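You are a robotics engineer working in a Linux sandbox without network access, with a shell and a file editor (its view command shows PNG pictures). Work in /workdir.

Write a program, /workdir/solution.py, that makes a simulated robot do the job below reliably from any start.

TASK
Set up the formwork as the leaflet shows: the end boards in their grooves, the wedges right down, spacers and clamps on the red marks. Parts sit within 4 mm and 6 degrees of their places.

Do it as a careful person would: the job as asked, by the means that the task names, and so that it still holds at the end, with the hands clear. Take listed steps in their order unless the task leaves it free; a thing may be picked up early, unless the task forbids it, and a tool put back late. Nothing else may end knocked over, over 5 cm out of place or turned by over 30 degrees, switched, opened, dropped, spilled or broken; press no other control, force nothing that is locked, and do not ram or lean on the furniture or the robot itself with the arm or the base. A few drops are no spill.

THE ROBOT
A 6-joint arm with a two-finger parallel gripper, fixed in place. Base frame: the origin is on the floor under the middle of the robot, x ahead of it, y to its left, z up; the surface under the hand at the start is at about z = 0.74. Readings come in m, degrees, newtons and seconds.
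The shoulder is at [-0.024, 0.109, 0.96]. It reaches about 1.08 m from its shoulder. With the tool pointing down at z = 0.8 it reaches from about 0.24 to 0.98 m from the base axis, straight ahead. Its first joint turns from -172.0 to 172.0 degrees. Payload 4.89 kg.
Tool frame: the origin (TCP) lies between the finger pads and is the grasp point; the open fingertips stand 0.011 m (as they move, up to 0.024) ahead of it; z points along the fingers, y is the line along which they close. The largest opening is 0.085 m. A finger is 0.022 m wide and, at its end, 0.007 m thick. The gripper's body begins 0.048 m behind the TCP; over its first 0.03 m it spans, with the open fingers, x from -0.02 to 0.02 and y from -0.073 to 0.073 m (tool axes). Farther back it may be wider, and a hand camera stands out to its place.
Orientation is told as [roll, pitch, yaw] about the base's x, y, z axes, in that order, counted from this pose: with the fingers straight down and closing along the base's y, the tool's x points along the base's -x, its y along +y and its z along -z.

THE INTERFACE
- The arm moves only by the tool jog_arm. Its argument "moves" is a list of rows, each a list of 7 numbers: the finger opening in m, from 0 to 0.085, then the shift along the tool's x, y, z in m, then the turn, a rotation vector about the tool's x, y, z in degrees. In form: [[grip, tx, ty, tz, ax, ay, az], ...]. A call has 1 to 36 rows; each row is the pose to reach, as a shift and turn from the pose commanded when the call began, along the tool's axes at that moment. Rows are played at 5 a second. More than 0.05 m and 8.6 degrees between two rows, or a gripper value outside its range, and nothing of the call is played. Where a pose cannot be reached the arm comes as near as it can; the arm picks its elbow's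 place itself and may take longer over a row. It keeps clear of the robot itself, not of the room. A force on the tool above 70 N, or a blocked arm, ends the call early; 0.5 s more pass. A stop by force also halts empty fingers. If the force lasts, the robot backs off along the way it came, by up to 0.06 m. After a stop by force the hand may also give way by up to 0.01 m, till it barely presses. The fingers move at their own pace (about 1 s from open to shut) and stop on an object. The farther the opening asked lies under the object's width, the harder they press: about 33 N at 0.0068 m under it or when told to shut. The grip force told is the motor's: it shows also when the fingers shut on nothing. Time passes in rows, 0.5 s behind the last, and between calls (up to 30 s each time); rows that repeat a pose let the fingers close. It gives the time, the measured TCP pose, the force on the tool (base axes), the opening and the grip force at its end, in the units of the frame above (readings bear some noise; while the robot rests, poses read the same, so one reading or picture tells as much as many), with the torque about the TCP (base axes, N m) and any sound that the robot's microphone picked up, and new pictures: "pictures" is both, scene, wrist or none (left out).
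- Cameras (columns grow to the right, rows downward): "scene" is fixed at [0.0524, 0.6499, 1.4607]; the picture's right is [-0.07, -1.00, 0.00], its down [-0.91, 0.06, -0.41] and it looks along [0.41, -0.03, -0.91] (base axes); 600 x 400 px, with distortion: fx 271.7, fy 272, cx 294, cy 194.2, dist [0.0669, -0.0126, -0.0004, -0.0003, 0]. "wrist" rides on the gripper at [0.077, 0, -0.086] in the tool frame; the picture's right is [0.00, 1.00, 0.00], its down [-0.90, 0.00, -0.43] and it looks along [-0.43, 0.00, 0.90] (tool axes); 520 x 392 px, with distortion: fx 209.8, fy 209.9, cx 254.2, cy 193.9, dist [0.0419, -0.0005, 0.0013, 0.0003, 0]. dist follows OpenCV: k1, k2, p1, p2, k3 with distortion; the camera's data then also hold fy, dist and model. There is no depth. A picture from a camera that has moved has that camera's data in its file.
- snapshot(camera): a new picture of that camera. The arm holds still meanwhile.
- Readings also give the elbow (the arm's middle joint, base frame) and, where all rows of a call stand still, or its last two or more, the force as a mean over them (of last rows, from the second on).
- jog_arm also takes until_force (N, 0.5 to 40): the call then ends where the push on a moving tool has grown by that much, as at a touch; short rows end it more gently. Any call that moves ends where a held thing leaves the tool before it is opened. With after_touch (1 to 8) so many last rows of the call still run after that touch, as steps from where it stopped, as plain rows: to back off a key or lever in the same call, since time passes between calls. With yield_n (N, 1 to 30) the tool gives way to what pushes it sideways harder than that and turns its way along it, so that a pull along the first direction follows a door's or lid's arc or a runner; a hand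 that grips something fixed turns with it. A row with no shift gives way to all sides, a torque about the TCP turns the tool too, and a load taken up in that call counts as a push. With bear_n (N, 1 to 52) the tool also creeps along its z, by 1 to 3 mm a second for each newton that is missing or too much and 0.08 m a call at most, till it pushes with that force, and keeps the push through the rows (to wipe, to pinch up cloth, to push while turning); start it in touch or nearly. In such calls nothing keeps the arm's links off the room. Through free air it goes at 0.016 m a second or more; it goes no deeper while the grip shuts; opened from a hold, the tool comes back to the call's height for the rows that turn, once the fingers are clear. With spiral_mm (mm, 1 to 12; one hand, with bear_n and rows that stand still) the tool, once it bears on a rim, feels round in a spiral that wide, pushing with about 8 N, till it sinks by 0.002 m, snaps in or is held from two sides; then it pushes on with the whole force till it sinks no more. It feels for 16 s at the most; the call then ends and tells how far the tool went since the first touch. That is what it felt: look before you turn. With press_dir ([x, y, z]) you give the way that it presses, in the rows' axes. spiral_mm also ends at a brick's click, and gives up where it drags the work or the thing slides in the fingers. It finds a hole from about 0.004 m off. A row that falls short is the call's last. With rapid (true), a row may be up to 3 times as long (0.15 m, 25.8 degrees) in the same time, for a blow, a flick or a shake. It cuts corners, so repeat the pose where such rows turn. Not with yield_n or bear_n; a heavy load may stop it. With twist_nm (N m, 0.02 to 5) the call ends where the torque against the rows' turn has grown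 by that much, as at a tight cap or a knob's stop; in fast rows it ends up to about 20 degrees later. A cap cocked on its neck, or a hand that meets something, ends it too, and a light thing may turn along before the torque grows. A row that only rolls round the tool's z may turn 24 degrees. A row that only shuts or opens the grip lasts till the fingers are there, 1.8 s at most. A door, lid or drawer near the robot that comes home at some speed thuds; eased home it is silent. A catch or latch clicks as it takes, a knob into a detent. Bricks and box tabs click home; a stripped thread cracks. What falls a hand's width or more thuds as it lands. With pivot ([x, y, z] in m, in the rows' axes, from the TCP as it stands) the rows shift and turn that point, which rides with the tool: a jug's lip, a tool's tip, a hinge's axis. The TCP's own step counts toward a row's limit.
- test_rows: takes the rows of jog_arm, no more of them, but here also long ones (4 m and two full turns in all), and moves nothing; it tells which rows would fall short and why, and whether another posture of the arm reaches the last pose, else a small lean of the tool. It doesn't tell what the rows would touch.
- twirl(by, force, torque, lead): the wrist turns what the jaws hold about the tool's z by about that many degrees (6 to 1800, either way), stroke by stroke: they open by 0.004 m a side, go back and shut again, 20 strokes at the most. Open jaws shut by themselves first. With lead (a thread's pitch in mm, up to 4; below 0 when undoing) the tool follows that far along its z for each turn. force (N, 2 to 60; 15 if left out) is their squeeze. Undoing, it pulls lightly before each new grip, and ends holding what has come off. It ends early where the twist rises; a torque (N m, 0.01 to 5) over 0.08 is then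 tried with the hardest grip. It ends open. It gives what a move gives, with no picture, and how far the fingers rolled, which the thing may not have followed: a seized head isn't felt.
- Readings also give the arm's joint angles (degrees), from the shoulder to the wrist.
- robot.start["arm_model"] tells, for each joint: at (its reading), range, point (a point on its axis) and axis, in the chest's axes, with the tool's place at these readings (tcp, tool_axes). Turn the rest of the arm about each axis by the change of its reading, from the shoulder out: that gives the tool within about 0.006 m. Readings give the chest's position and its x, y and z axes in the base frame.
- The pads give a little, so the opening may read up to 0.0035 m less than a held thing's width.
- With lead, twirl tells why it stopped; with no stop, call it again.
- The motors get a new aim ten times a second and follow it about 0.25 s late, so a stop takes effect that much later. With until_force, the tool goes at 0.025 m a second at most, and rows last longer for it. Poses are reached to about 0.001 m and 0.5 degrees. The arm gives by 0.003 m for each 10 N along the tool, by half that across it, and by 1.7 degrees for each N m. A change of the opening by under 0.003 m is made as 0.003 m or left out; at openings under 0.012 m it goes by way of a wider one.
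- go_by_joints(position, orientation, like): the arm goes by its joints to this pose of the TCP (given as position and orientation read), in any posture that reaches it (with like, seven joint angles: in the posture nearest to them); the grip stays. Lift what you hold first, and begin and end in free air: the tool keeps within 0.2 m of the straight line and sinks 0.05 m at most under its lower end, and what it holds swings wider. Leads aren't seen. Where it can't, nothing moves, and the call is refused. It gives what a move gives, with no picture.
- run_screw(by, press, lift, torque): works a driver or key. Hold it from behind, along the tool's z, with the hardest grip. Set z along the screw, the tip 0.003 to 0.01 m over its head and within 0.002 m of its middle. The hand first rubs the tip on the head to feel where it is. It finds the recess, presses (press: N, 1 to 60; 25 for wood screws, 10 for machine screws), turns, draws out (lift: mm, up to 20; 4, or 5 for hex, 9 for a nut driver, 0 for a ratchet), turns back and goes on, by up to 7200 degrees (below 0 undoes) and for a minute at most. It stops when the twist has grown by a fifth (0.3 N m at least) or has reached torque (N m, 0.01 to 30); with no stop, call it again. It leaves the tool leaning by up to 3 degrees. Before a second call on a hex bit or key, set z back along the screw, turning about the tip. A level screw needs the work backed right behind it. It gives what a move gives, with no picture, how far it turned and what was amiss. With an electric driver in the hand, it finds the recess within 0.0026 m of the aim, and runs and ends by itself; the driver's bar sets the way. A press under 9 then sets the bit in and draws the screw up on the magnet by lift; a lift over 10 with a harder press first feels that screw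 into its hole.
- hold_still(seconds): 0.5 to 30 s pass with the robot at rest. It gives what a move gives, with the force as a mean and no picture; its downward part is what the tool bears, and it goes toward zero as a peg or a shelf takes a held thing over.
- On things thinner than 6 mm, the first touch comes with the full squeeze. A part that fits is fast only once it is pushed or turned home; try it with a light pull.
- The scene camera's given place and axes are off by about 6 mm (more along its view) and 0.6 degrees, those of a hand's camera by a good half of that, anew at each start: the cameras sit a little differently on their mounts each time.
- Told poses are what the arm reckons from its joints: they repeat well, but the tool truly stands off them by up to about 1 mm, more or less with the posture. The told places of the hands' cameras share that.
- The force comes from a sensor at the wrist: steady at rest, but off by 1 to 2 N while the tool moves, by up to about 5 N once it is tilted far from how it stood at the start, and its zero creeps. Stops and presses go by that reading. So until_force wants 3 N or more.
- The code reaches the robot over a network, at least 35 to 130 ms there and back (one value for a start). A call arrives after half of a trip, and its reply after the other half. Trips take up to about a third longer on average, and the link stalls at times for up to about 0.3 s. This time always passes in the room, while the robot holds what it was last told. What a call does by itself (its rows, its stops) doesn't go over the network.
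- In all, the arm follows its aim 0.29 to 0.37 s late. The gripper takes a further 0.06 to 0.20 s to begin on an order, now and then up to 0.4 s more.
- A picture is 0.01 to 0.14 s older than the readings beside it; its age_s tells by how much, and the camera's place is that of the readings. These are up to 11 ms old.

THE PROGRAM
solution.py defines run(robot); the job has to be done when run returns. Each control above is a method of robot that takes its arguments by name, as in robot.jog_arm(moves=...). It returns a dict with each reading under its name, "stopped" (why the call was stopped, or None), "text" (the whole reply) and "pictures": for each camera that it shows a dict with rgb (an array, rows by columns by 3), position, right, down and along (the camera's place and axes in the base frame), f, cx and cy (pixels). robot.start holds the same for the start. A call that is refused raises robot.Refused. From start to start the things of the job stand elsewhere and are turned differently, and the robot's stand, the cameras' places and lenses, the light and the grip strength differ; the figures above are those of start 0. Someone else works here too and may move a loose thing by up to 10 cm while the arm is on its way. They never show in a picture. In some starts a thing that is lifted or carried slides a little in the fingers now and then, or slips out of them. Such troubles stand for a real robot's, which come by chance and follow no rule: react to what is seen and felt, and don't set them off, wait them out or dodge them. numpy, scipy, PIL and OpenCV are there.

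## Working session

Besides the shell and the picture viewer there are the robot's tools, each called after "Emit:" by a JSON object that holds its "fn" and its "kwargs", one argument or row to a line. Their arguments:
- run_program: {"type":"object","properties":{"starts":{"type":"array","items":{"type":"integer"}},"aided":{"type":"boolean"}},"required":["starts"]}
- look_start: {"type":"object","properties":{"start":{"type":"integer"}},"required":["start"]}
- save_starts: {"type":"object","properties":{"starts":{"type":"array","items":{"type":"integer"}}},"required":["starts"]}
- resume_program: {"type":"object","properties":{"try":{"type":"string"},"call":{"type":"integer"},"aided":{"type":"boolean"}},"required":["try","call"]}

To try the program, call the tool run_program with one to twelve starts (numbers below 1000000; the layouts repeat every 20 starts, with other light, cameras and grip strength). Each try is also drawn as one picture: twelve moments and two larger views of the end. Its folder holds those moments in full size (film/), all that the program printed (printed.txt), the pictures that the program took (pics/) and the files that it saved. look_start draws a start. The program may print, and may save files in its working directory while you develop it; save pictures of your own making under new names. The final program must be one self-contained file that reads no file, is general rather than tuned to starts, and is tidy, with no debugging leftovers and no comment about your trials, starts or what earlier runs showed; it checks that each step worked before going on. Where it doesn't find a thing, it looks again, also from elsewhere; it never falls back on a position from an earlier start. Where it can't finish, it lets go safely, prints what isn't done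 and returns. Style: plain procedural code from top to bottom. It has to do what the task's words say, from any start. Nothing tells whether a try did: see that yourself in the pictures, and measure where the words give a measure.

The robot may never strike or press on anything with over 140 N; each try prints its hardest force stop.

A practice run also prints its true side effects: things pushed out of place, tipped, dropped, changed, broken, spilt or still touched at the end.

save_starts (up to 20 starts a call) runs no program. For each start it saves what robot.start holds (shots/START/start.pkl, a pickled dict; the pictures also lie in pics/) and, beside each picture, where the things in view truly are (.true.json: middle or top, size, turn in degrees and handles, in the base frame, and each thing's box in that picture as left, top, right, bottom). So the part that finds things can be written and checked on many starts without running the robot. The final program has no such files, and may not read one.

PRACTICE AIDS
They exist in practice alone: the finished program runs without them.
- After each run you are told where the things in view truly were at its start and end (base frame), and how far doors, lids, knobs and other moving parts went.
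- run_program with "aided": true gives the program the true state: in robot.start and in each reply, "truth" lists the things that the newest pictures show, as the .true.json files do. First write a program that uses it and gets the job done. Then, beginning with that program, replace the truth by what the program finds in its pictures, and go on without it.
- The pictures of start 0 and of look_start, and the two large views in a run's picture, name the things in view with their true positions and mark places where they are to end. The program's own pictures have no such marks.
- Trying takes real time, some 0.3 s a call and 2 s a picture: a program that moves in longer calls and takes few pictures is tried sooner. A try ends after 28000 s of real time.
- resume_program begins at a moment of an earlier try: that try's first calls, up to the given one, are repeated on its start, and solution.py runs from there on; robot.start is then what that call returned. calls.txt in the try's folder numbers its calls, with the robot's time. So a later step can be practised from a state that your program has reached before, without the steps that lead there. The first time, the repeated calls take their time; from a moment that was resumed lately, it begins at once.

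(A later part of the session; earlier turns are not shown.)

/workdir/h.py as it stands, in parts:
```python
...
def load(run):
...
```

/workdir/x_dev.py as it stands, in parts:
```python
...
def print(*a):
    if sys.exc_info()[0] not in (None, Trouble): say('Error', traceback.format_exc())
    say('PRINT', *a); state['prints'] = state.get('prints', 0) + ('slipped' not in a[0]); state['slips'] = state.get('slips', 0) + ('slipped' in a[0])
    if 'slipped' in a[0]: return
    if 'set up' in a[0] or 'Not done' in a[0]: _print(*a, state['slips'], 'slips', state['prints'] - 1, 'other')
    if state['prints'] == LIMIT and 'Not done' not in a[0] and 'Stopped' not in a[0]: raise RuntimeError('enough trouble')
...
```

Emit:
{"fn": "run_program", "kwargs": {
  "starts": [110,111,112,113,114,115,116,117,118,119]
}}

```text
start 110: the program ran to its end; ended at 825 s after 341 calls; force stops 0; side effects: none; picture: runs/031_start110/film.png
truly, at the start (base frame, m): side board middle [0.571, 0.325, 0.775], turned -174.0 degrees; end board middle [0.617, -0.174, 0.775], turned 0.0 degrees; oak wedge middle [0.792, -0.019, 0.782], turned -65.0 degrees; bar spacer middle [0.52, -0.13, 0.753], turned 88.0 degrees; reinforcing bar middle [0.547, 0.562, 0.757], turned -60.0 degrees; duct pipe middle [0.41, -0.157, 0.775], turned 74.0 degrees; form clamp middle [0.61, -0.28, 0.761], turned -90.0 degrees; side board middle [0.736, 0.404, 0.775], turned 7.0 degrees; end board middle [0.706, -0.149, 0.775], turned -7.0 degrees; oak wedge middle [0.79, -0.277, 0.782], turned -42.0 degrees; bar spacer middle [0.579, -0.13, 0.753], turned 87.0 degrees; reinforcing bar middle [0.568, 0.526, 0.757], turned -60.0 degrees; duct pipe middle [0.88, -0.216, 0.775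], turned -25.0 degrees; form clamp middle [0.664, -0.321, 0.761], turned -87.0 degrees; wedge stand middle [0.77, -0.18, 0.758], turned -90.0 degrees
truly, at the end (base frame, m): side board middle [0.557, 0.11, 0.796], turned 90.0 degrees; end board middle [0.62, -0.015, 0.796], turned 90.0 degrees; oak wedge middle [0.539, 0.072, 0.804], turned -90.0 degrees; bar spacer middle [0.619, 0.023, 0.774], turned -180.0 degrees; reinforcing bar middle [0.595, 0.111, 0.783], turned 180.0 degrees; duct pipe middle [0.62, 0.145, 0.796], turned 115.0 degrees; form clamp middle [0.621, 0.025, 0.824], turned -90.0 degrees; side board middle [0.682, 0.11, 0.796], turned -90.0 degrees; end board middle [0.619, 0.235, 0.796], turned 90.0 degrees; oak wedge middle [0.539, 0.148, 0.804], turned -90.0 degrees; bar spacer middle [0.619, 0.195, 0.774], turned -180.0 degrees; reinforcing bar middle [0.644, 0.111, 0.783], turned 180.0 degrees; duct pipe middle [0.62, 0.075, 0.796], turned -2.0 degrees; form clamp middle [0.619, 0.194, 0.824], turned -90.0 degrees; leaflet middle [0.929, 0.066, 0.873], turned -88.0 degrees; wedge stand middle [0.77, -0.18, 0.758], turned -90.0 degrees
clamp: the part slipped out of the fingers
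The formwork is set up.

start 111: the program ran to its end; ended at 711 s after 315 calls; force stops 0; side effects: none; picture: runs/031_start111/film.png
truly, at the start (base frame, m): side board middle [0.586, 0.246, 0.775], turned 178.0 degrees; end board middle [0.655, -0.287, 0.775], turned -4.0 degrees; oak wedge middle [0.75, -0.179, 0.782], turned -24.0 degrees; bar spacer middle [0.417, -0.321, 0.753], turned 73.0 degrees; reinforcing bar middle [0.561, 0.416, 0.757], turned -82.0 degrees; duct pipe middle [0.425, -0.179, 0.775], turned 137.0 degrees; form clamp middle [0.639, -0.382, 0.761], turned -94.0 degrees; side board middle [0.661, 0.301, 0.775], turned -3.0 degrees; end board middle [0.704, -0.269, 0.775], turned 9.0 degrees; oak wedge middle [0.904, -0.261, 0.782], turned 55.0 degrees; bar spacer middle [0.591, -0.296, 0.753], turned -90.0 degrees; reinforcing bar middle [0.567, 0.375, 0.757], turned -82.0 degrees; duct pipe middle [0.806, -0.52, 0.775], turned 148.0 degrees; form clamp middle [0.482, -0.475, 0.761], turned 114.0 degrees
truly, at the end (base frame, m): side board middle [0.557, 0.01, 0.796], turned 90.0 degrees; end board middle [0.619, 0.136, 0.796], turned 90.0 degrees; oak wedge middle [0.539, -0.028, 0.804], turned 90.0 degrees; bar spacer middle [0.619, 0.096, 0.774], turned -180.0 degrees; reinforcing bar middle [0.595, 0.01, 0.783], turned -179.0 degrees; duct pipe middle [0.62, -0.025, 0.796], turned 164.0 degrees; form clamp middle [0.62, -0.075, 0.824], turned -90.0 degrees; side board middle [0.683, 0.011, 0.796], turned -90.0 degrees; end board middle [0.619, -0.114, 0.796], turned 90.0 degrees; oak wedge middle [0.539, 0.048, 0.804], turned 90.0 degrees; bar spacer middle [0.621, -0.077, 0.774], turned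 0.0 degrees; reinforcing bar middle [0.645, 0.011, 0.783], turned -179.0 degrees; duct pipe middle [0.62, 0.046, 0.796], turned 170.0 degrees; form clamp middle [0.62, 0.095, 0.824], turned 90.0 degrees; leaflet middle [0.957, 0.017, 0.873], turned -91.0 degrees; bar rack middle [0.564, 0.396, 0.75], turned -82.0 degrees
The formwork is set up.

start 112: the program ran to its end; ended at 849 s after 351 calls; force stops 0; side effects: none; picture: runs/031_start112/film.png
truly, at the start (base frame, m): side board middle [0.358, 0.676, 0.775], turned -130.0 degrees; end board middle [0.706, 0.364, 0.775], turned 33.0 degrees; oak wedge middle [0.797, 0.509, 0.782], turned -26.0 degrees; bar spacer middle [0.558, 0.283, 0.753], turned 171.0 degrees; reinforcing bar middle [0.226, 0.867, 0.757], turned -38.0 degrees; duct pipe middle [0.969, 0.367, 0.775], turned -169.0 degrees; form clamp middle [0.852, 0.248, 0.761], turned 121.0 degrees; side board middle [0.319, 0.74, 0.775], turned 50.0 degrees; end board middle [0.76, 0.37, 0.775], turned 46.0 degrees; oak wedge middle [0.838, 0.388, 0.788], turned -43.0 degrees; bar spacer middle [0.695, 0.271, 0.753], turned -48.0 degrees; reinforcing bar middle [0.258, 0.842, 0.757], turned -38.0 degrees; duct pipe middle [1.014, 0.277, 0.775], turned -154.0 degrees; form clamp middle [0.711, 0.093, 0.761], turned 151.0 degrees
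truly, at the end (base frame, m): side board middle [0.458, 0.472, 0.796], turned 135.0 degrees; end board middle [0.413, 0.605, 0.796], turned 135.0 degrees; oak wedge middle [0.418, 0.486, 0.804], turned 135.0 degrees; bar spacer middle [0.443, 0.575, 0.774], turned -136.0 degrees; reinforcing bar middle [0.484, 0.498, 0.783], turned -135.0 degrees; duct pipe middle [0.527, 0.491, 0.796], turned -161.0 degrees; form clamp middle [0.562, 0.456, 0.824], turned 135.0 degrees; side board middle [0.546, 0.561, 0.796], turned -45.0 degrees; end board middle [0.59, 0.428, 0.796], turned 135.0 degrees; oak wedge middle [0.472, 0.432, 0.804], turned -45.0 degrees; bar spacer middle [0.563, 0.454, 0.774], turned 45.0 degrees; reinforcing bar middle [0.52, 0.533, 0.783], turned -135.0 degrees; duct pipe middle [0.477, 0.541, 0.796], turned -127.0 degrees; form clamp middle [0.442, 0.576, 0.824], turned 135.0 degrees; leaflet middle [0.673, 0.788, 0.873], turned -49.0 degrees; wedge stand middle [0.814, 0.411, 0.758], turned -43.0 degrees
The formwork is set up.

start 113: the program ran to its end; ended at 902 s after 382 calls; force stops 0; side effects: none; picture: runs/031_start113/film.png
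truly, at the start (base frame, m): side board middle [0.595, 0.307, 0.775], turned 176.0 degrees; end board middle [0.587, -0.197, 0.775], turned 14.0 degrees; oak wedge middle [0.777, -0.168, 0.788], turned -105.0 degrees; bar spacer middle [0.357, -0.177, 0.753], turned -35.0 degrees; reinforcing bar middle [0.736, 0.498, 0.757], turned -99.0 degrees; duct pipe middle [0.842, -0.348, 0.775], turned -6.0 degrees; form clamp middle [0.634, -0.333, 0.761], turned -91.0 degrees; side board middle [0.61, 0.366, 0.775], turned 2.0 degrees; end board middle [0.653, -0.241, 0.775], turned -12.0 degrees; oak wedge middle [0.76, -0.234, 0.788], turned -105.0 degrees; bar spacer middle [0.474, -0.187, 0.753], turned 125.0 degrees; reinforcing bar middle [0.73, 0.458, 0.757], turned -99.0 degrees; duct pipe middle [0.821, 0.003, 0.775], turned -126.0 degrees; form clamp middle [0.581, -0.438, 0.761], turned -108.0 degrees; bar rack middle [0.733, 0.478, 0.75], turned -99.0 degrees
truly, at the end (base frame, m): side board middle [0.557, 0.061, 0.796], turned 90.0 degrees; end board middle [0.619, -0.065, 0.796], turned 89.0 degrees; oak wedge middle [0.539, 0.022, 0.804], turned -90.0 degrees; bar spacer middle [0.619, 0.146, 0.774], turned -180.0 degrees; reinforcing bar middle [0.595, 0.06, 0.783], turned -180.0 degrees; duct pipe middle [0.62, 0.025, 0.796], turned 14.0 degrees; form clamp middle [0.62, 0.145, 0.824], turned -90.0 degrees; side board middle [0.682, 0.06, 0.796], turned -90.0 degrees; end board middle [0.619, 0.185, 0.796], turned 90.0 degrees; oak wedge middle [0.539, 0.098, 0.804], turned -90.0 degrees; bar spacer middle [0.62, -0.023, 0.774], turned -179.0 degrees; reinforcing bar middle [0.645, 0.06, 0.783], turned -180.0 degrees; duct pipe middle [0.62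, 0.095, 0.796], turned -123.0 degrees; form clamp middle [0.62, -0.026, 0.824], turned -90.0 degrees; leaflet middle [0.958, 0.035, 0.873], turned -90.0 degrees; wedge stand middle [0.768, -0.201, 0.758], turned -105.0 degrees
spacer: the part slipped out of the fingers
The formwork is set up.

start 114: the program ran to its end; ended at 705 s after 309 calls; force stops 0; side effects: none; picture: runs/031_start114/film.png
truly, at the start (base frame, m): side board middle [0.294, 0.635, 0.775], turned 43.0 degrees; end board middle [0.674, 0.32, 0.775], turned 52.0 degrees; oak wedge middle [0.616, 0.551, 0.782], turned 90.0 degrees; bar spacer middle [0.509, 0.187, 0.753], turned 106.0 degrees; reinforcing bar middle [0.205, 0.826, 0.757], turned -65.0 degrees; duct pipe middle [0.857, 0.527, 0.775], turned 126.0 degrees; form clamp middle [0.735, 0.198, 0.761], turned -45.0 degrees; side board middle [0.224, 0.679, 0.775], turned 47.0 degrees; end board middle [0.699, 0.359, 0.775], turned 53.0 degrees; oak wedge middle [0.794, 0.184, 0.782], turned 177.0 degrees; bar spacer middle [0.64, 0.267, 0.753], turned -62.0 degrees; reinforcing bar middle [0.223, 0.789, 0.757], turned -65.0 degrees; duct pipe middle [0.682, 0.509, 0.775], turned -117.0 degrees; form clamp middle [0.669, 0.03, 0.761], turned 111.0 degrees; wedge stand middle [0.778, 0.382, 0.758], turned -45.0 degrees
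truly, at the end (base frame, m): side board middle [0.511, 0.525, 0.796], turned -45.0 degrees; end board middle [0.556, 0.392, 0.796], turned 135.0 degrees; oak wedge middle [0.437, 0.397, 0.804], turned 135.0 degrees; bar spacer middle [0.405, 0.542, 0.774], turned -135.0 degrees; reinforcing bar middle [0.449, 0.463, 0.783], turned -135.0 degrees; duct pipe middle [0.442, 0.505, 0.796], turned 148.0 degrees; form clamp middle [0.406, 0.541, 0.824], turned -45.0 degrees; side board middle [0.423, 0.436, 0.796], turned 135.0 degrees; end board middle [0.378, 0.568, 0.796], turned 135.0 degrees; oak wedge middle [0.382, 0.45, 0.804], turned 135.0 degrees; bar spacer middle [0.525, 0.422, 0.774], turned 45.0 degrees; reinforcing bar middle [0.484, 0.498, 0.783], turned -135.0 degrees; duct pipe middle [0.491, 0.456, 0.796], turned -113.0 degrees; form clamp middle [0.527, 0.421, 0.824], turned 135.0 degrees; leaflet middle [0.675, 0.753, 0.873], turned -45.0 degrees; wedge stand middle [0.778, 0.382, 0.758], turned -45.0 degrees
The formwork is set up.

start 115: the program ran to its end; ended at 902 s after 379 calls; force stops 0; side effects: none; picture: runs/031_start115/film.png
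truly, at the start (base frame, m): side board middle [0.673, 0.291, 0.775], turned 165.0 degrees; end board middle [0.76, -0.159, 0.775], turned 8.0 degrees; oak wedge middle [0.811, -0.235, 0.782], turned -142.0 degrees; bar spacer middle [0.432, -0.224, 0.753], turned 72.0 degrees; reinforcing bar middle [0.693, 0.488, 0.757], turned -72.0 degrees; duct pipe middle [0.807, 0.05, 0.775], turned 101.0 degrees; form clamp middle [0.537, -0.325, 0.761], turned -87.0 degrees; side board middle [0.654, 0.375, 0.775], turned 4.0 degrees; end board middle [0.71, -0.201, 0.775], turned 11.0 degrees; oak wedge middle [0.988, -0.234, 0.757], turned 4.0 degrees; bar spacer middle [0.537, -0.186, 0.753], turned 121.0 degrees; reinforcing bar middle [0.706, 0.449, 0.757], turned -72.0 degrees; duct pipe middle [0.724, -0.448, 0.775], turned -179.0 degrees; form clamp middle [0.605, -0.406, 0.761], turned 83.0 degrees
truly, at the end (base frame, m): side board middle [0.558, 0.061, 0.796], turned 90.0 degrees; end board middle [0.62, 0.185, 0.796], turned 90.0 degrees; oak wedge middle [0.539, 0.022, 0.804], turned -90.0 degrees; bar spacer middle [0.62, 0.146, 0.774], turned 180.0 degrees; reinforcing bar middle [0.595, 0.061, 0.783], turned 180.0 degrees; duct pipe middle [0.62, 0.025, 0.796], turned 94.0 degrees; form clamp middle [0.621, 0.145, 0.824], turned -90.0 degrees; side board middle [0.683, 0.06, 0.796], turned -90.0 degrees; end board middle [0.62, -0.064, 0.796], turned 90.0 degrees; oak wedge middle [0.539, 0.098, 0.804], turned 90.0 degrees; bar spacer middle [0.62, -0.025, 0.774], turned -180.0 degrees; reinforcing bar middle [0.645, 0.061, 0.783], turned 180.0 degrees; duct pipe middle [0.62, 0.095, 0.796], turned -132.0 degrees; form clamp middle [0.62, -0.025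, 0.824], turned 90.0 degrees; leaflet middle [0.952, 0.135, 0.873], turned -87.0 degrees; bar rack middle [0.7, 0.469, 0.75], turned -72.0 degrees
wedge: the fingers did not close on the part
The formwork is set up.

start 116: the program ran to its end; ended at 922 s after 381 calls; force stops 0; side effects: none; picture: runs/031_start116/film.png
truly, at the start (base frame, m): side board middle [0.615, 0.367, 0.775], turned -178.0 degrees; end board middle [0.644, -0.178, 0.775], turned 24.0 degrees; oak wedge middle [0.727, -0.125, 0.747], turned 25.0 degrees; bar spacer middle [0.439, -0.129, 0.753], turned -118.0 degrees; reinforcing bar middle [0.739, 0.549, 0.757], turned -61.0 degrees; duct pipe middle [0.796, 0.003, 0.775], turned -148.0 degrees; form clamp middle [0.577, -0.276, 0.761], turned -83.0 degrees; side board middle [0.665, 0.425, 0.775], turned -2.0 degrees; end board middle [0.697, -0.176, 0.775], turned 4.0 degrees; oak wedge middle [0.779, -0.266, 0.788], turned -79.0 degrees; bar spacer middle [0.555, -0.13, 0.753], turned -113.0 degrees; reinforcing bar middle [0.759, 0.513, 0.757], turned -61.0 degrees; duct pipe middle [0.743, -0.027, 0.775], turned 33.0 degrees; form clamp middle [0.481, -0.396, 0.761], turned -147.0 degrees; bar rack middle [0.749, 0.531, 0.75], turned -61.0 degrees
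truly, at the end (base frame, m): side board middle [0.683, 0.11, 0.796], turned -90.0 degrees; end board middle [0.62, -0.015, 0.796], turned 90.0 degrees; oak wedge middle [0.539, 0.148, 0.804], turned -90.0 degrees; bar spacer middle [0.619, 0.023, 0.774], turned 0.0 degrees; reinforcing bar middle [0.644, 0.11, 0.783], turned -180.0 degrees; duct pipe middle [0.62, 0.145, 0.796], turned -144.0 degrees; form clamp middle [0.62, 0.195, 0.824], turned -90.0 degrees; side board middle [0.557, 0.11, 0.796], turned 90.0 degrees; end board middle [0.619, 0.235, 0.796], turned 90.0 degrees; oak wedge middle [0.539, 0.072, 0.804], turned -90.0 degrees; bar spacer middle [0.62, 0.196, 0.774], turned 0.0 degrees; reinforcing bar middle [0.595, 0.109, 0.783], turned 180.0 degrees; duct pipe middle [0.62, 0.075, 0.796], turned 50.0 degrees; form clamp middle [0.62, 0.025, 0.824], turned -90.0 degrees; leaflet middle [0.945, 0.105, 0.873], turned -90.0 degrees; bar rack middle [0.749, 0.53, 0.75], turned -61.0 degrees
spacer: the fingers did not close on the part
The formwork is set up.

start 117: the program ran to its end; ended at 699 s after 310 calls; force stops 0; side effects: none; picture: runs/031_start117/film.png
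truly, at the start (base frame, m): side board middle [0.336, 0.759, 0.775], turned 41.0 degrees; end board middle [0.614, 0.341, 0.775], turned 39.0 degrees; oak wedge middle [0.664, 0.471, 0.782], turned 77.0 degrees; bar spacer middle [0.449, 0.226, 0.753], turned -150.0 degrees; reinforcing bar middle [0.217, 0.917, 0.757], turned -76.0 degrees; duct pipe middle [0.833, 0.367, 0.775], turned 0.0 degrees; form clamp middle [0.672, 0.222, 0.761], turned -50.0 degrees; side board middle [0.213, 0.725, 0.775], turned 41.0 degrees; end board middle [0.674, 0.373, 0.775], turned 41.0 degrees; oak wedge middle [0.683, 0.528, 0.782], turned -70.0 degrees; bar spacer middle [0.593, 0.297, 0.753], turned -42.0 degrees; reinforcing bar middle [0.227, 0.877, 0.757], turned -76.0 degrees; duct pipe middle [0.786, 0.331, 0.775], turned -158.0 degrees; form clamp middle [0.734, 0.122, 0.761], turned 0.0 degrees
truly, at the end (base frame, m): side board middle [0.475, 0.561, 0.796], turned -45.0 degrees; end board middle [0.343, 0.604, 0.796], turned 135.0 degrees; oak wedge middle [0.401, 0.432, 0.804], turned 135.0 degrees; bar spacer middle [0.493, 0.455, 0.774], turned -135.0 degrees; reinforcing bar middle [0.413, 0.499, 0.783], turned -135.0 degrees; duct pipe middle [0.456, 0.491, 0.796], turned 31.0 degrees; form clamp middle [0.492, 0.456, 0.824], turned -45.0 degrees; side board middle [0.387, 0.472, 0.796], turned 135.0 degrees; end board middle [0.519, 0.428, 0.796], turned 135.0 degrees; oak wedge middle [0.348, 0.486, 0.804], turned -45.0 degrees; bar spacer middle [0.37, 0.577, 0.774], turned 45.0 degrees; reinforcing bar middle [0.449, 0.534, 0.783], turned -134.0 degrees; duct pipe middle [0.406, 0.541, 0.796], turned -122.0 degrees; form clamp middle [0.372, 0.576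, 0.824], turned 135.0 degrees; leaflet middle [0.679, 0.739, 0.873], turned -47.0 degrees; wedge stand middle [0.742, 0.417, 0.758], turned -45.0 degrees
The formwork is set up.

start 118: the program ran to its end; ended at 792 s after 346 calls; force stops 0; side effects: none; picture: runs/031_start118/film.png
truly, at the start (base frame, m): side board middle [0.699, 0.375, 0.775], turned -175.0 degrees; end board middle [0.614, -0.085, 0.775], turned 9.0 degrees; oak wedge middle [0.772, 0.113, 0.782], turned -24.0 degrees; bar spacer middle [0.435, 0.045, 0.753], turned 63.0 degrees; reinforcing bar middle [0.581, 0.563, 0.757], turned -76.0 degrees; duct pipe middle [0.451, -0.056, 0.775], turned 60.0 degrees; form clamp middle [0.62, -0.225, 0.761], turned -93.0 degrees; side board middle [0.625, 0.435, 0.775], turned -3.0 degrees; end board middle [0.693, -0.108, 0.775], turned -29.0 degrees; oak wedge middle [0.87, -0.15, 0.782], turned 123.0 degrees; bar spacer middle [0.557, -0.091, 0.753], turned -103.0 degrees; reinforcing bar middle [0.591, 0.523, 0.757], turned -76.0 degrees; duct pipe middle [0.619, -0.416, 0.775], turned 21.0 degrees; form clamp middle [0.502, -0.317, 0.761], turned 61.0 degrees; wedge stand middle [0.77, -0.13, 0.758], turned -90.0 degrees
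truly, at the end (base frame, m): side board middle [0.683, 0.16, 0.796], turned -90.0 degrees; end board middle [0.621, 0.035, 0.796], turned 90.0 degrees; oak wedge middle [0.54, 0.198, 0.804], turned -90.0 degrees; bar spacer middle [0.62, 0.074, 0.774], turned 0.0 degrees; reinforcing bar middle [0.596, 0.16, 0.783], turned 0.0 degrees; duct pipe middle [0.62, 0.125, 0.796], turned 89.0 degrees; form clamp middle [0.621, 0.246, 0.824], turned -90.0 degrees; side board middle [0.558, 0.16, 0.796], turned 90.0 degrees; end board middle [0.621, 0.285, 0.796], turned -90.0 degrees; oak wedge middle [0.54, 0.122, 0.804], turned 90.0 degrees; bar spacer middle [0.621, 0.246, 0.774], turned 0.0 degrees; reinforcing bar middle [0.645, 0.16, 0.783], turned 0.0 degrees; duct pipe middle [0.62, 0.195, 0.796], turned 67.0 degrees; form clamp middle [0.621, 0.075, 0.824], turned 90.0 degrees; leaflet middle [0.936, 0.103, 0.873], turned -93.0 degrees; bar rack middle [0.586, 0.543, 0.75], turned -76.0 degrees
end board: the part slipped out of the fingers
The formwork is set up.

start 119: the program ran to its end; ended at 819 s after 350 calls; force stops 0; side effects: none; picture: runs/031_start119/film.png
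truly, at the start (base frame, m): side board middle [0.631, 0.316, 0.775], turned 180.0 degrees; end board middle [0.633, -0.14, 0.775], turned 7.0 degrees; oak wedge middle [0.754, -0.119, 0.788], turned -83.0 degrees; bar spacer middle [0.43, -0.112, 0.753], turned -37.0 degrees; reinforcing bar middle [0.638, 0.513, 0.757], turned -77.0 degrees; duct pipe middle [0.63, -0.394, 0.775], turned 152.0 degrees; form clamp middle [0.589, -0.302, 0.761], turned -71.0 degrees; side board middle [0.574, 0.393, 0.775], turned 3.0 degrees; end board middle [0.683, -0.192, 0.775], turned 14.0 degrees; oak wedge middle [0.74, -0.319, 0.782], turned 11.0 degrees; bar spacer middle [0.55, -0.156, 0.753], turned -103.0 degrees; reinforcing bar middle [0.647, 0.473, 0.757], turned -77.0 degrees; duct pipe middle [0.858, -0.157, 0.775], turned 25.0 degrees; form clamp middle [0.501, -0.4, 0.761], turned 111.0 degrees
truly, at the end (base frame, m): side board middle [0.682, 0.11, 0.796], turned -90.0 degrees; end board middle [0.619, 0.235, 0.796], turned 90.0 degrees; oak wedge middle [0.539, 0.072, 0.804], turned -90.0 degrees; bar spacer middle [0.62, 0.024, 0.774], turned 0.0 degrees; reinforcing bar middle [0.595, 0.11, 0.783], turned 180.0 degrees; duct pipe middle [0.62, 0.075, 0.796], turned -160.0 degrees; form clamp middle [0.62, 0.025, 0.824], turned -90.0 degrees; side board middle [0.557, 0.11, 0.796], turned 90.0 degrees; end board middle [0.62, -0.015, 0.796], turned 90.0 degrees; oak wedge middle [0.539, 0.148, 0.804], turned 90.0 degrees; bar spacer middle [0.62, 0.196, 0.774], turned 0.0 degrees; reinforcing bar middle [0.644, 0.11, 0.783], turned -180.0 degrees; duct pipe middle [0.62, 0.145, 0.796], turned 43.0 degrees; form clamp middle [0.62, 0.195, 0.824],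 turned 90.0 degrees; leaflet middle [0.935, 0.149, 0.873], turned -100.0 degrees; wedge stand middle [0.758, -0.152, 0.758], turned -83.0 degrees
spacer: the fingers did not close on the part
The formwork is set up.
```

```bash
cd /workdir && cat > e031.txt <<'E'
110: 557 110 796 90; 620 -15 796 90; 539 72 804 -90; 619 23 774 -180; 595 111 783 180; 620 145 796 115; 621 25 824 -90; 682 110 796 -90; 619 235 796 90; 539 148 804 -90; 619 195 774 -180; 644 111 783 180; 620 75 796 -2; 619 194 824 -90
111: 557 10 796 90; 619 136 796 90; 539 -28 804 90; 619 96 774 -180; 595 10 783 -179; 620 -25 796 164; 620 -75 824 -90; 683 11 796 -90; 619 -114 796 90; 539 48 804 90; 621 -77 774 0; 645 11 783 -179; 620 46 796 170; 620 95 824 90
112: 458 472 796 135; 413 605 796 135; 418 486 804 135; 443 575 774 -136; 484 498 783 -135; 527 491 796 -161; 562 456 824 135; 546 561 796 -45; 590 428 796 135; 472 432 804 -45; 563 454 774 45; 520 533 783 -135; 477 541 796 -127; 442 576 824 135
113: 557 61 796 90; 619 -65 796 89; 539 22 804 -90; 619 146 774 -180; 595 60 783 -180; 620 25 796 14; 620 145 824 -90; 682 60 796 -90; 619 185 796 90; 539 98 804 -90; 620 -23 774 -179; 645 60 783 -180; 620 95 796 -123; 620 -26 824 -90
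114: 511 525 796 -45; 556 392 796 135; 437 397 804 135; 405 542 774 -135; 449 463 783 -135; 442 505 796 148; 406 541 824 -45; 423 436 796 135; 378 568 796 135; 382 450 804 135; 525 422 774 45; 484 498 783 -135; 491 456 796 -113; 527 421 824 135
115: 558 61 796 90; 620 185 796 90; 539 22 804 -90; 620 146 774 180; 595 61 783 180; 620 25 796 94; 621 145 824 -90; 683 60 796 -90; 620 -64 796 90; 539 98 804 90; 620 -25 774 -180; 645 61 783 180; 620 95 796 -132; 620 -25 824 90
116: 683 110 796 -90; 620 -15 796 90; 539 148 804 -90; 619 23 774 0; 644 110 783 -180; 620 145 796 -144; 620 195 824 -90; 557 110 796 90; 619 235 796 90; 539 72 804 -90; 620 196 774 0; 595 109 783 180; 620 75 796 50; 620 25 824 -90
117: 475 561 796 -45; 343 604 796 135; 401 432 804 135; 493 455 774 -135; 413 499 783 -135; 456 491 796 31; 492 456 824 -45; 387 472 796 135; 519 428 796 135; 348 486 804 -45; 370 577 774 45; 449 534 783 -134; 406 541 796 -122; 372 576 824 135
118: 683 160 796 -90; 621 35 796 90; 540 198 804 -90; 620 74 774 0; 596 160 783 0; 620 125 796 89; 621 246 824 -90; 558 160 796 90; 621 285 796 -90; 540 122 804 90; 621 246 774 0; 645 160 783 0; 620 195 796 67; 621 75 824 90
119: 682 110 796 -90; 619 235 796 90; 539 72 804 -90; 620 24 774 0; 595 110 783 180; 620 75 796 -160; 620 25 824 -90; 557 110 796 90; 620 -15 796 90; 539 148 804 90; 620 196 774 0; 644 110 783 -180; 620 145 796 43; 620 195 824 90
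E
python chk.py e031.txt
cat > /tmp/m2.py <<'E'
import sys,cv2,numpy as np,glob
ims=[]
for spec in sys.argv[1:]:
    run,idx=spec.split(':')
    for i in idx.split(','):
        im=cv2.imread(f'runs/{run}/pics/{int(i):03d}_wrist.png')
        cv2.putText(im,f"{run[-3:]} c{i}",(5,20),0,0.6,(0,0,255),2); ims.append(im)
while len(ims)%3: ims.append(ims[0]*0)
cv2.imwrite('v/a.png',np.vstack([np.hstack(ims[k:k+3]) for k in range(0,len(ims),3)]))
E
python /tmp/m2.py 030_start102:233,251,265 030_start103:232,250,264; sed -n 231,241p runs/030_start102/calls.txt; for s in 115 116 119; do awk '/snapshot/{printf "%s ", $1}' runs/031_start$s/calls.txt; echo; done
```

```text
110 places filled 14 worst 2.5 mm (spacer) worst turn 0.3
111 places filled 14 worst 2.6 mm (spacer) worst turn 0.9
112 places filled 14 worst 2.3 mm (spacer) worst turn 0.8
113 places filled 14 worst 2.3 mm (spacer) worst turn 1.0
114 places filled 14 worst 2.1 mm (spacer) worst turn 0.1
115 places filled 14 worst 2.1 mm (side) worst turn 0.2
116 places filled 14 worst 3.7 mm (spacer) worst turn 0.2
117 places filled 14 worst 1.7 mm (spacer) worst turn 0.9
118 places filled 14 worst 1.9 mm (spacer) worst turn 0.1
119 places filled 14 worst 1.4 mm (spacer) worst turn 0.0
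231 557.9 s snapshot
232 563.2 s jog_arm
233 563.2 s snapshot
234 564.8 s jog_arm
235 567.5 s jog_arm
236 570.3 s jog_arm
237 571.8 s jog_arm
238 572.9 s jog_arm
239 574.9 s jog_arm
240 579.1 s jog_arm
241 579.1 s snapshot
2 4 6 8 11 13 15 17 19 21 23 25 27 29 31 33 35 37 39 41 43 45 47 49 56 58 64 66 68 75 77 83 85 87 94 96 102 104 106 113 115 123 125 127 134 136 142 144 146 154 156 161 163 165 167 175 177 179 181 183 185 187 189 191 193 195 197 199 207 209 216 218 220 227 229 236 238 240 247 249 256 258 260 267 269 277 279 281 288 290 297 299 301 308 310 318 320 322 329 331 337 339 341 348 350 357 359 361 368 370 377 379 
2 4 6 8 11 13 15 17 19 21 23 25 27 29 31 33 35 37 39 41 43 45 47 49 51 53 55 62 64 70 72 74 81 83 89 91 93 100 102 108 110 112 119 121 127 129 131 138 140 146 148 150 158 160 166 168 170 173 180 182 189 191 193 200 202 209 211 213 221 223 225 227 229 231 233 235 237 239 241 243 245 252 254 260 262 264 271 273 280 282 284 291 293 299 301 303 310 312 318 320 322 329 331 338 340 342 349 351 359 361 363 370 372 379 381 
2 4 6 8 11 13 15 17 19 21 23 25 27 29 31 33 35 42 44 50 52 54 61 63 71 73 75 82 84 92 94 96 103 105 112 114 116 123 125 133 135 137 144 146 154 156 158 166 168 170 172 174 176 178 180 182 184 186 188 190 197 199 207 209 211 218 220 227 229 231 238 240 246 248 250 257 259 265 267 269 276 278 286 288 290 297 299 306 308 310 317 319 326 328 330 337 339 348 350 [ WARN:0@0.012] global loadsave.cpp:275 findDecoder imread_('runs/030_start102/pics/233_wrist.png'): can't open/read file: check file path/integrity
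[ WARN:0@0.015] global loadsave.cpp:275 findDecoder imread_('runs/030_start102/pics/251_wrist.png'): can't open/read file: check file path/integrity
[ WARN:0@0.015] global loadsave.cpp:275 findDecoder imread_('runs/030_start102/pics/265_wrist.png'): can't open/read file: check file path/integrity
[ WARN:0@0.022] global loadsave.cpp:275 findDecoder imread_('runs/030_start103/pics/250_wrist.png'): can't open/read file: check file path/integrity
[ WARN:0@0.022] global loadsave.cpp:275 findDecoder imread_('runs/030_start103/pics/264_wrist.png'): can't open/read file: check file path/integrity
Traceback (most recent call last):
  File "/tmp/m2.py", line 9, in <module>
    cv2.imwrite('v/a.png',np.vstack([np.hstack(ims[k:k+3]) for k in range(0,len(ims),3)]))
                                     ~~~~~~~~~^^^^^^^^^^^^
ValueError: all the input arrays must have same number of dimensions, but the array at index 0 has 3 dimension(s) and the array at index 1 has 1 dimension(s)
```

View /workdir/v/a.png

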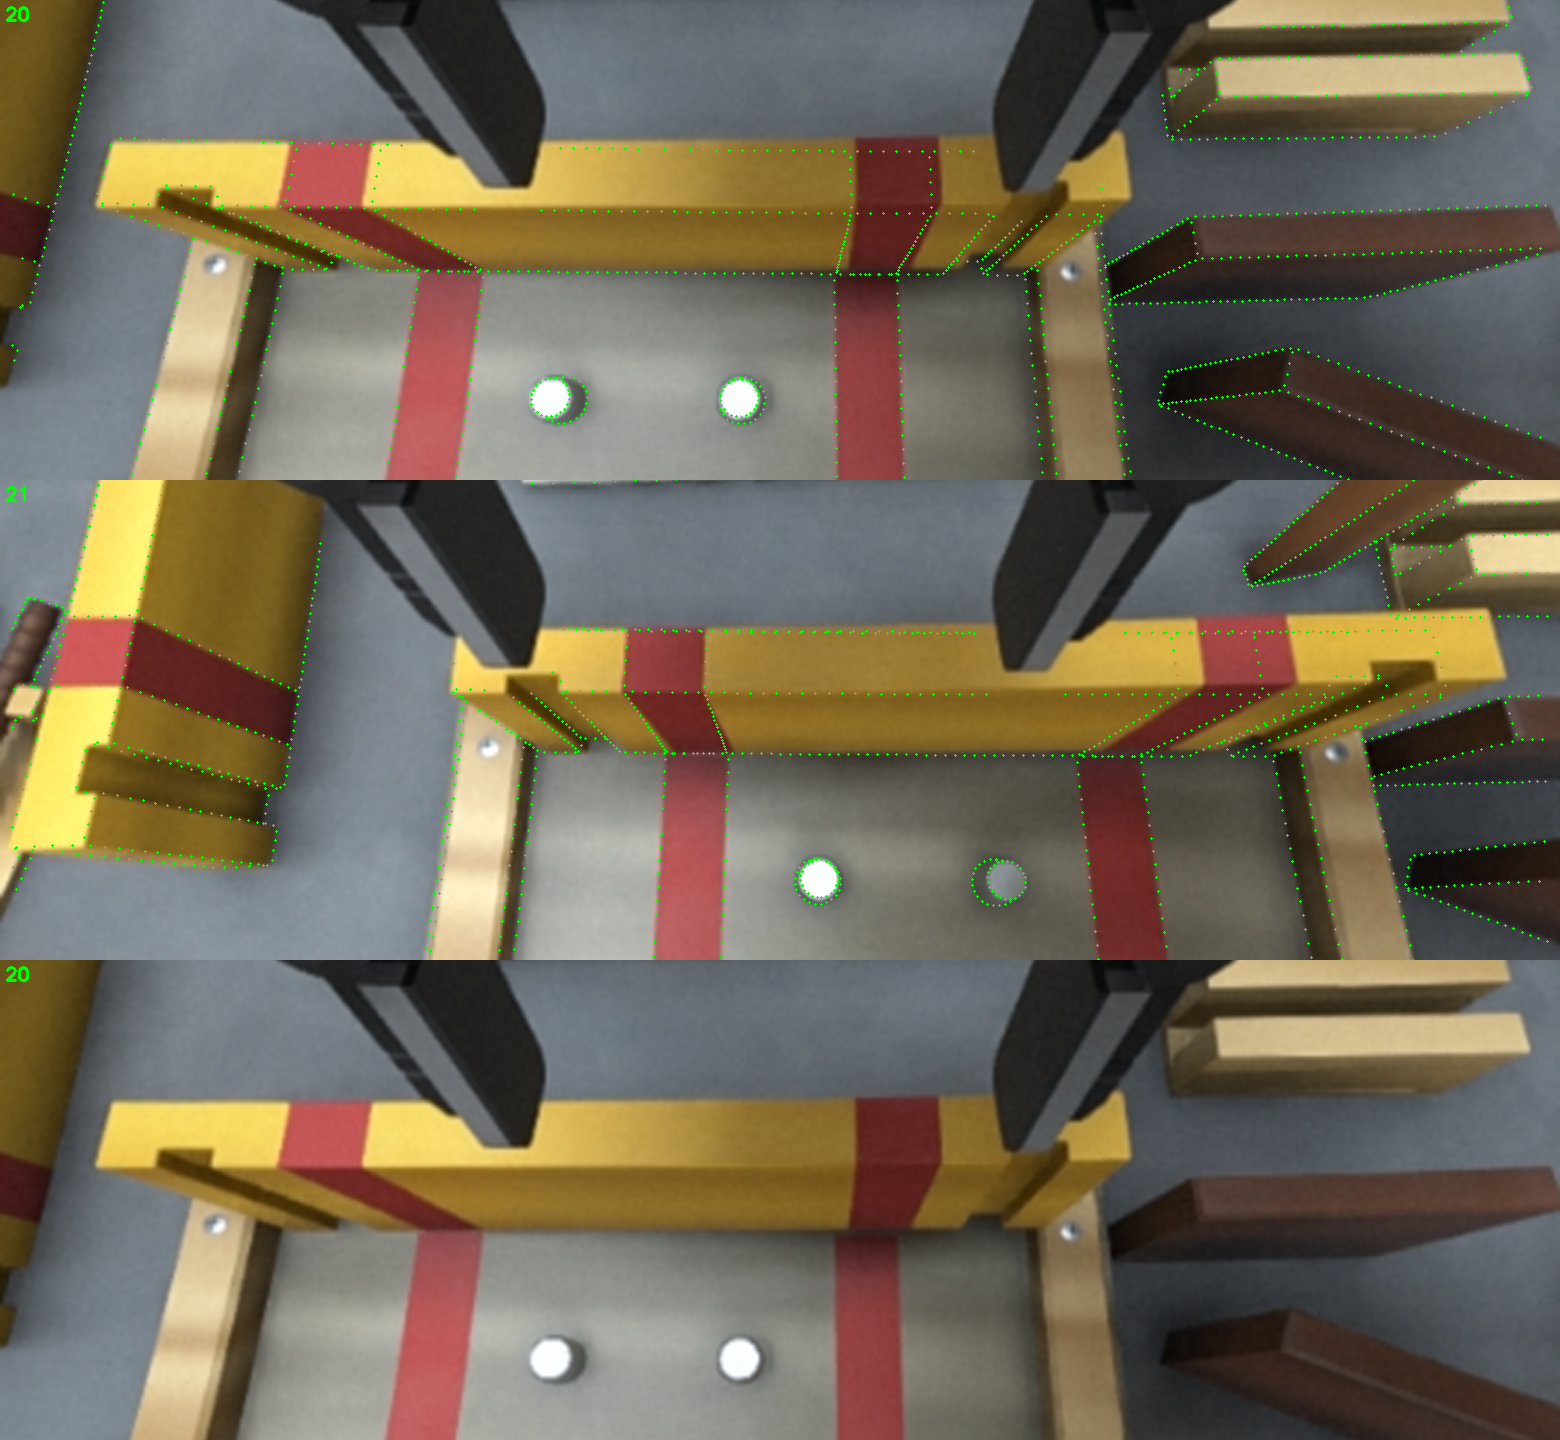

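```bash
cd /workdir && python - <<'E'
import pickle,numpy as np
R=pickle.load(open('plate_ref.pkl','rb')); N={}
for n,(x,y,a) in sorted(R.items()):
    a0=round(a/45)*45; b=np.radians(a0+90); M=np.array([[np.cos(b),-np.sin(b)],[np.sin(b),np.cos(b)]])
    p=M@(np.round(M.T@(x,y)/10)*10); N[n]=np.array([*p,a0]); print(n,np.round(p,1),np.round((x,y)-p,1),round(a-a0,2),end=' | ')
pickle.dump(N,open('plate_ref.pkl','wb'))
E
echo; python chk.py e030.txt; python chk.py e031.txt; ls runs/030_start102/pics/*wrist.png | sed 's/.*\///; s/_wrist.png//' | tr '\n' ' ' | cut -c200-360
```

```text
0 [431.3 586.9] [0.2 0.1] -0.02 | 1 [620. -90.] [0.4 0.7] 0.01 | 2 [431.3 586.9] [0.1 0.3] 0.01 | 3 [502.  516.2] [ 0.2 -0.4] 0.13 | 4 [620. 160.] [-0.1  0.8] -0.03 | 5 [466.7 480.8] [ 0.1 -0.1] 0.1 | 6 [537.4 480.8] [0.5 0.1] 0.03 | 7 [502.  586.9] [-0.6  0.1] 0.04 | 8 [502.  516.2] [-0.   0.7] -0.04 | 9 [431.3 657.6] [-0.7 -0.7] -0.01 | 10 [620. 110.] [-0.1  0.2] 0.31 | 11 [620.  10.] [-0.1  0.4] 0.05 | 12 [502.  516.2] [0.4 0.4] -0.24 | 13 [620.  60.] [ 0.9 -0.1] -0.02 | 14 [466.7 480.8] [-0.1 -0. ] 0.05 | 15 [620.  60.] [-0.3 -0.7] 0.25 | 16 [620. 110.] [0.1 1.4] 0.19 | 17 [431.3 516.2] [ 0.2 -0.3] 0.1 | 18 [620. 160.] [0.1 0.9] -0.09 | 19 [620. 110.] [0.  0.4] 0.0 | 
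100 places filled 14 worst 1.8 mm (spacer) worst turn 0.0
101 places filled 14 worst 1.4 mm (end) worst turn 0.0
102 places filled 14 worst 1.9 mm (spacer) worst turn 0.0
103 places filled 14 worst 1.4 mm (spacer) worst turn 0.0
104 places filled 14 worst 2.0 mm (spacer) worst turn 1.0
105 places filled 14 worst 1.3 mm (end) worst turn 0.0
106 places filled 14 worst 2.5 mm (spacer) worst turn 0.0
107 places filled 14 worst 1.4 mm (spacer) worst turn 0.0
108 places filled 14 worst 2.1 mm (spacer) worst turn 0.0
109 places filled 14 worst 1.9 mm (spacer) worst turn 0.0
110 places filled 14 worst 2.2 mm (spacer) worst turn 0.0
111 places filled 14 worst 2.2 mm (spacer) worst turn 1.0
112 places filled 14 worst 2.3 mm (spacer) worst turn 1.0
113 places filled 14 worst 2.0 mm (spacer) worst turn 1.0
114 places filled 14 worst 2.2 mm (spacer) worst turn 0.0
115 places filled 14 worst 1.1 mm (side) worst turn 0.0
116 places filled 14 worst 2.2 mm (spacer) worst turn 0.0
117 places filled 14 worst 1.9 mm (spacer) worst turn 1.0
118 places filled 14 worst 1.4 mm (spacer) worst turn 0.0
119 places filled 14 worst 1.0 mm (spacer) worst turn 0.0
 199 201 204 211 213 220 222 224 232 234 240 242 244 252 254 263 266 268 276 278 281 283 285 287 290 292 294 296 298 301 303 310 312 319 321 323 330 332 341 343 
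```

```bash
cd /workdir && cat > m4.py <<'E'
import sys,cv2,numpy as np,glob
ims=[]
for spec in sys.argv[1:]:
    run,idx=spec.split(':')
    calls=[int(l.split()[0]) for l in open(f'runs/{run}/calls.txt') if 'snapshot' in l]
    pics=sorted(glob.glob(f'runs/{run}/pics/*_wrist.png'))[1:]
    for i in idx.split(','):
        im=cv2.imread(pics[calls.index(int(i))])[::-1,::-1].copy()
        cv2.putText(im,f"{run[-3:]} c{i}",(5,20),0,0.6,(0,0,255),2); ims.append(im)
while len(ims)%3: ims.append(ims[0]*0)
cv2.imwrite('v/a.png',cv2.resize(np.vstack([np.hstack(ims[k:k+3]) for k in range(0,len(ims),3)]),None,fx=0.8,fy=0.8,interpolation=cv2.INTER_AREA))
E
python m4.py 030_start102:233,251,265 030_start103:232,250,264 031_start116:213,233,245 031_start119:158,178,190 031_start115:167,187,199
```

```text
(no output)
```

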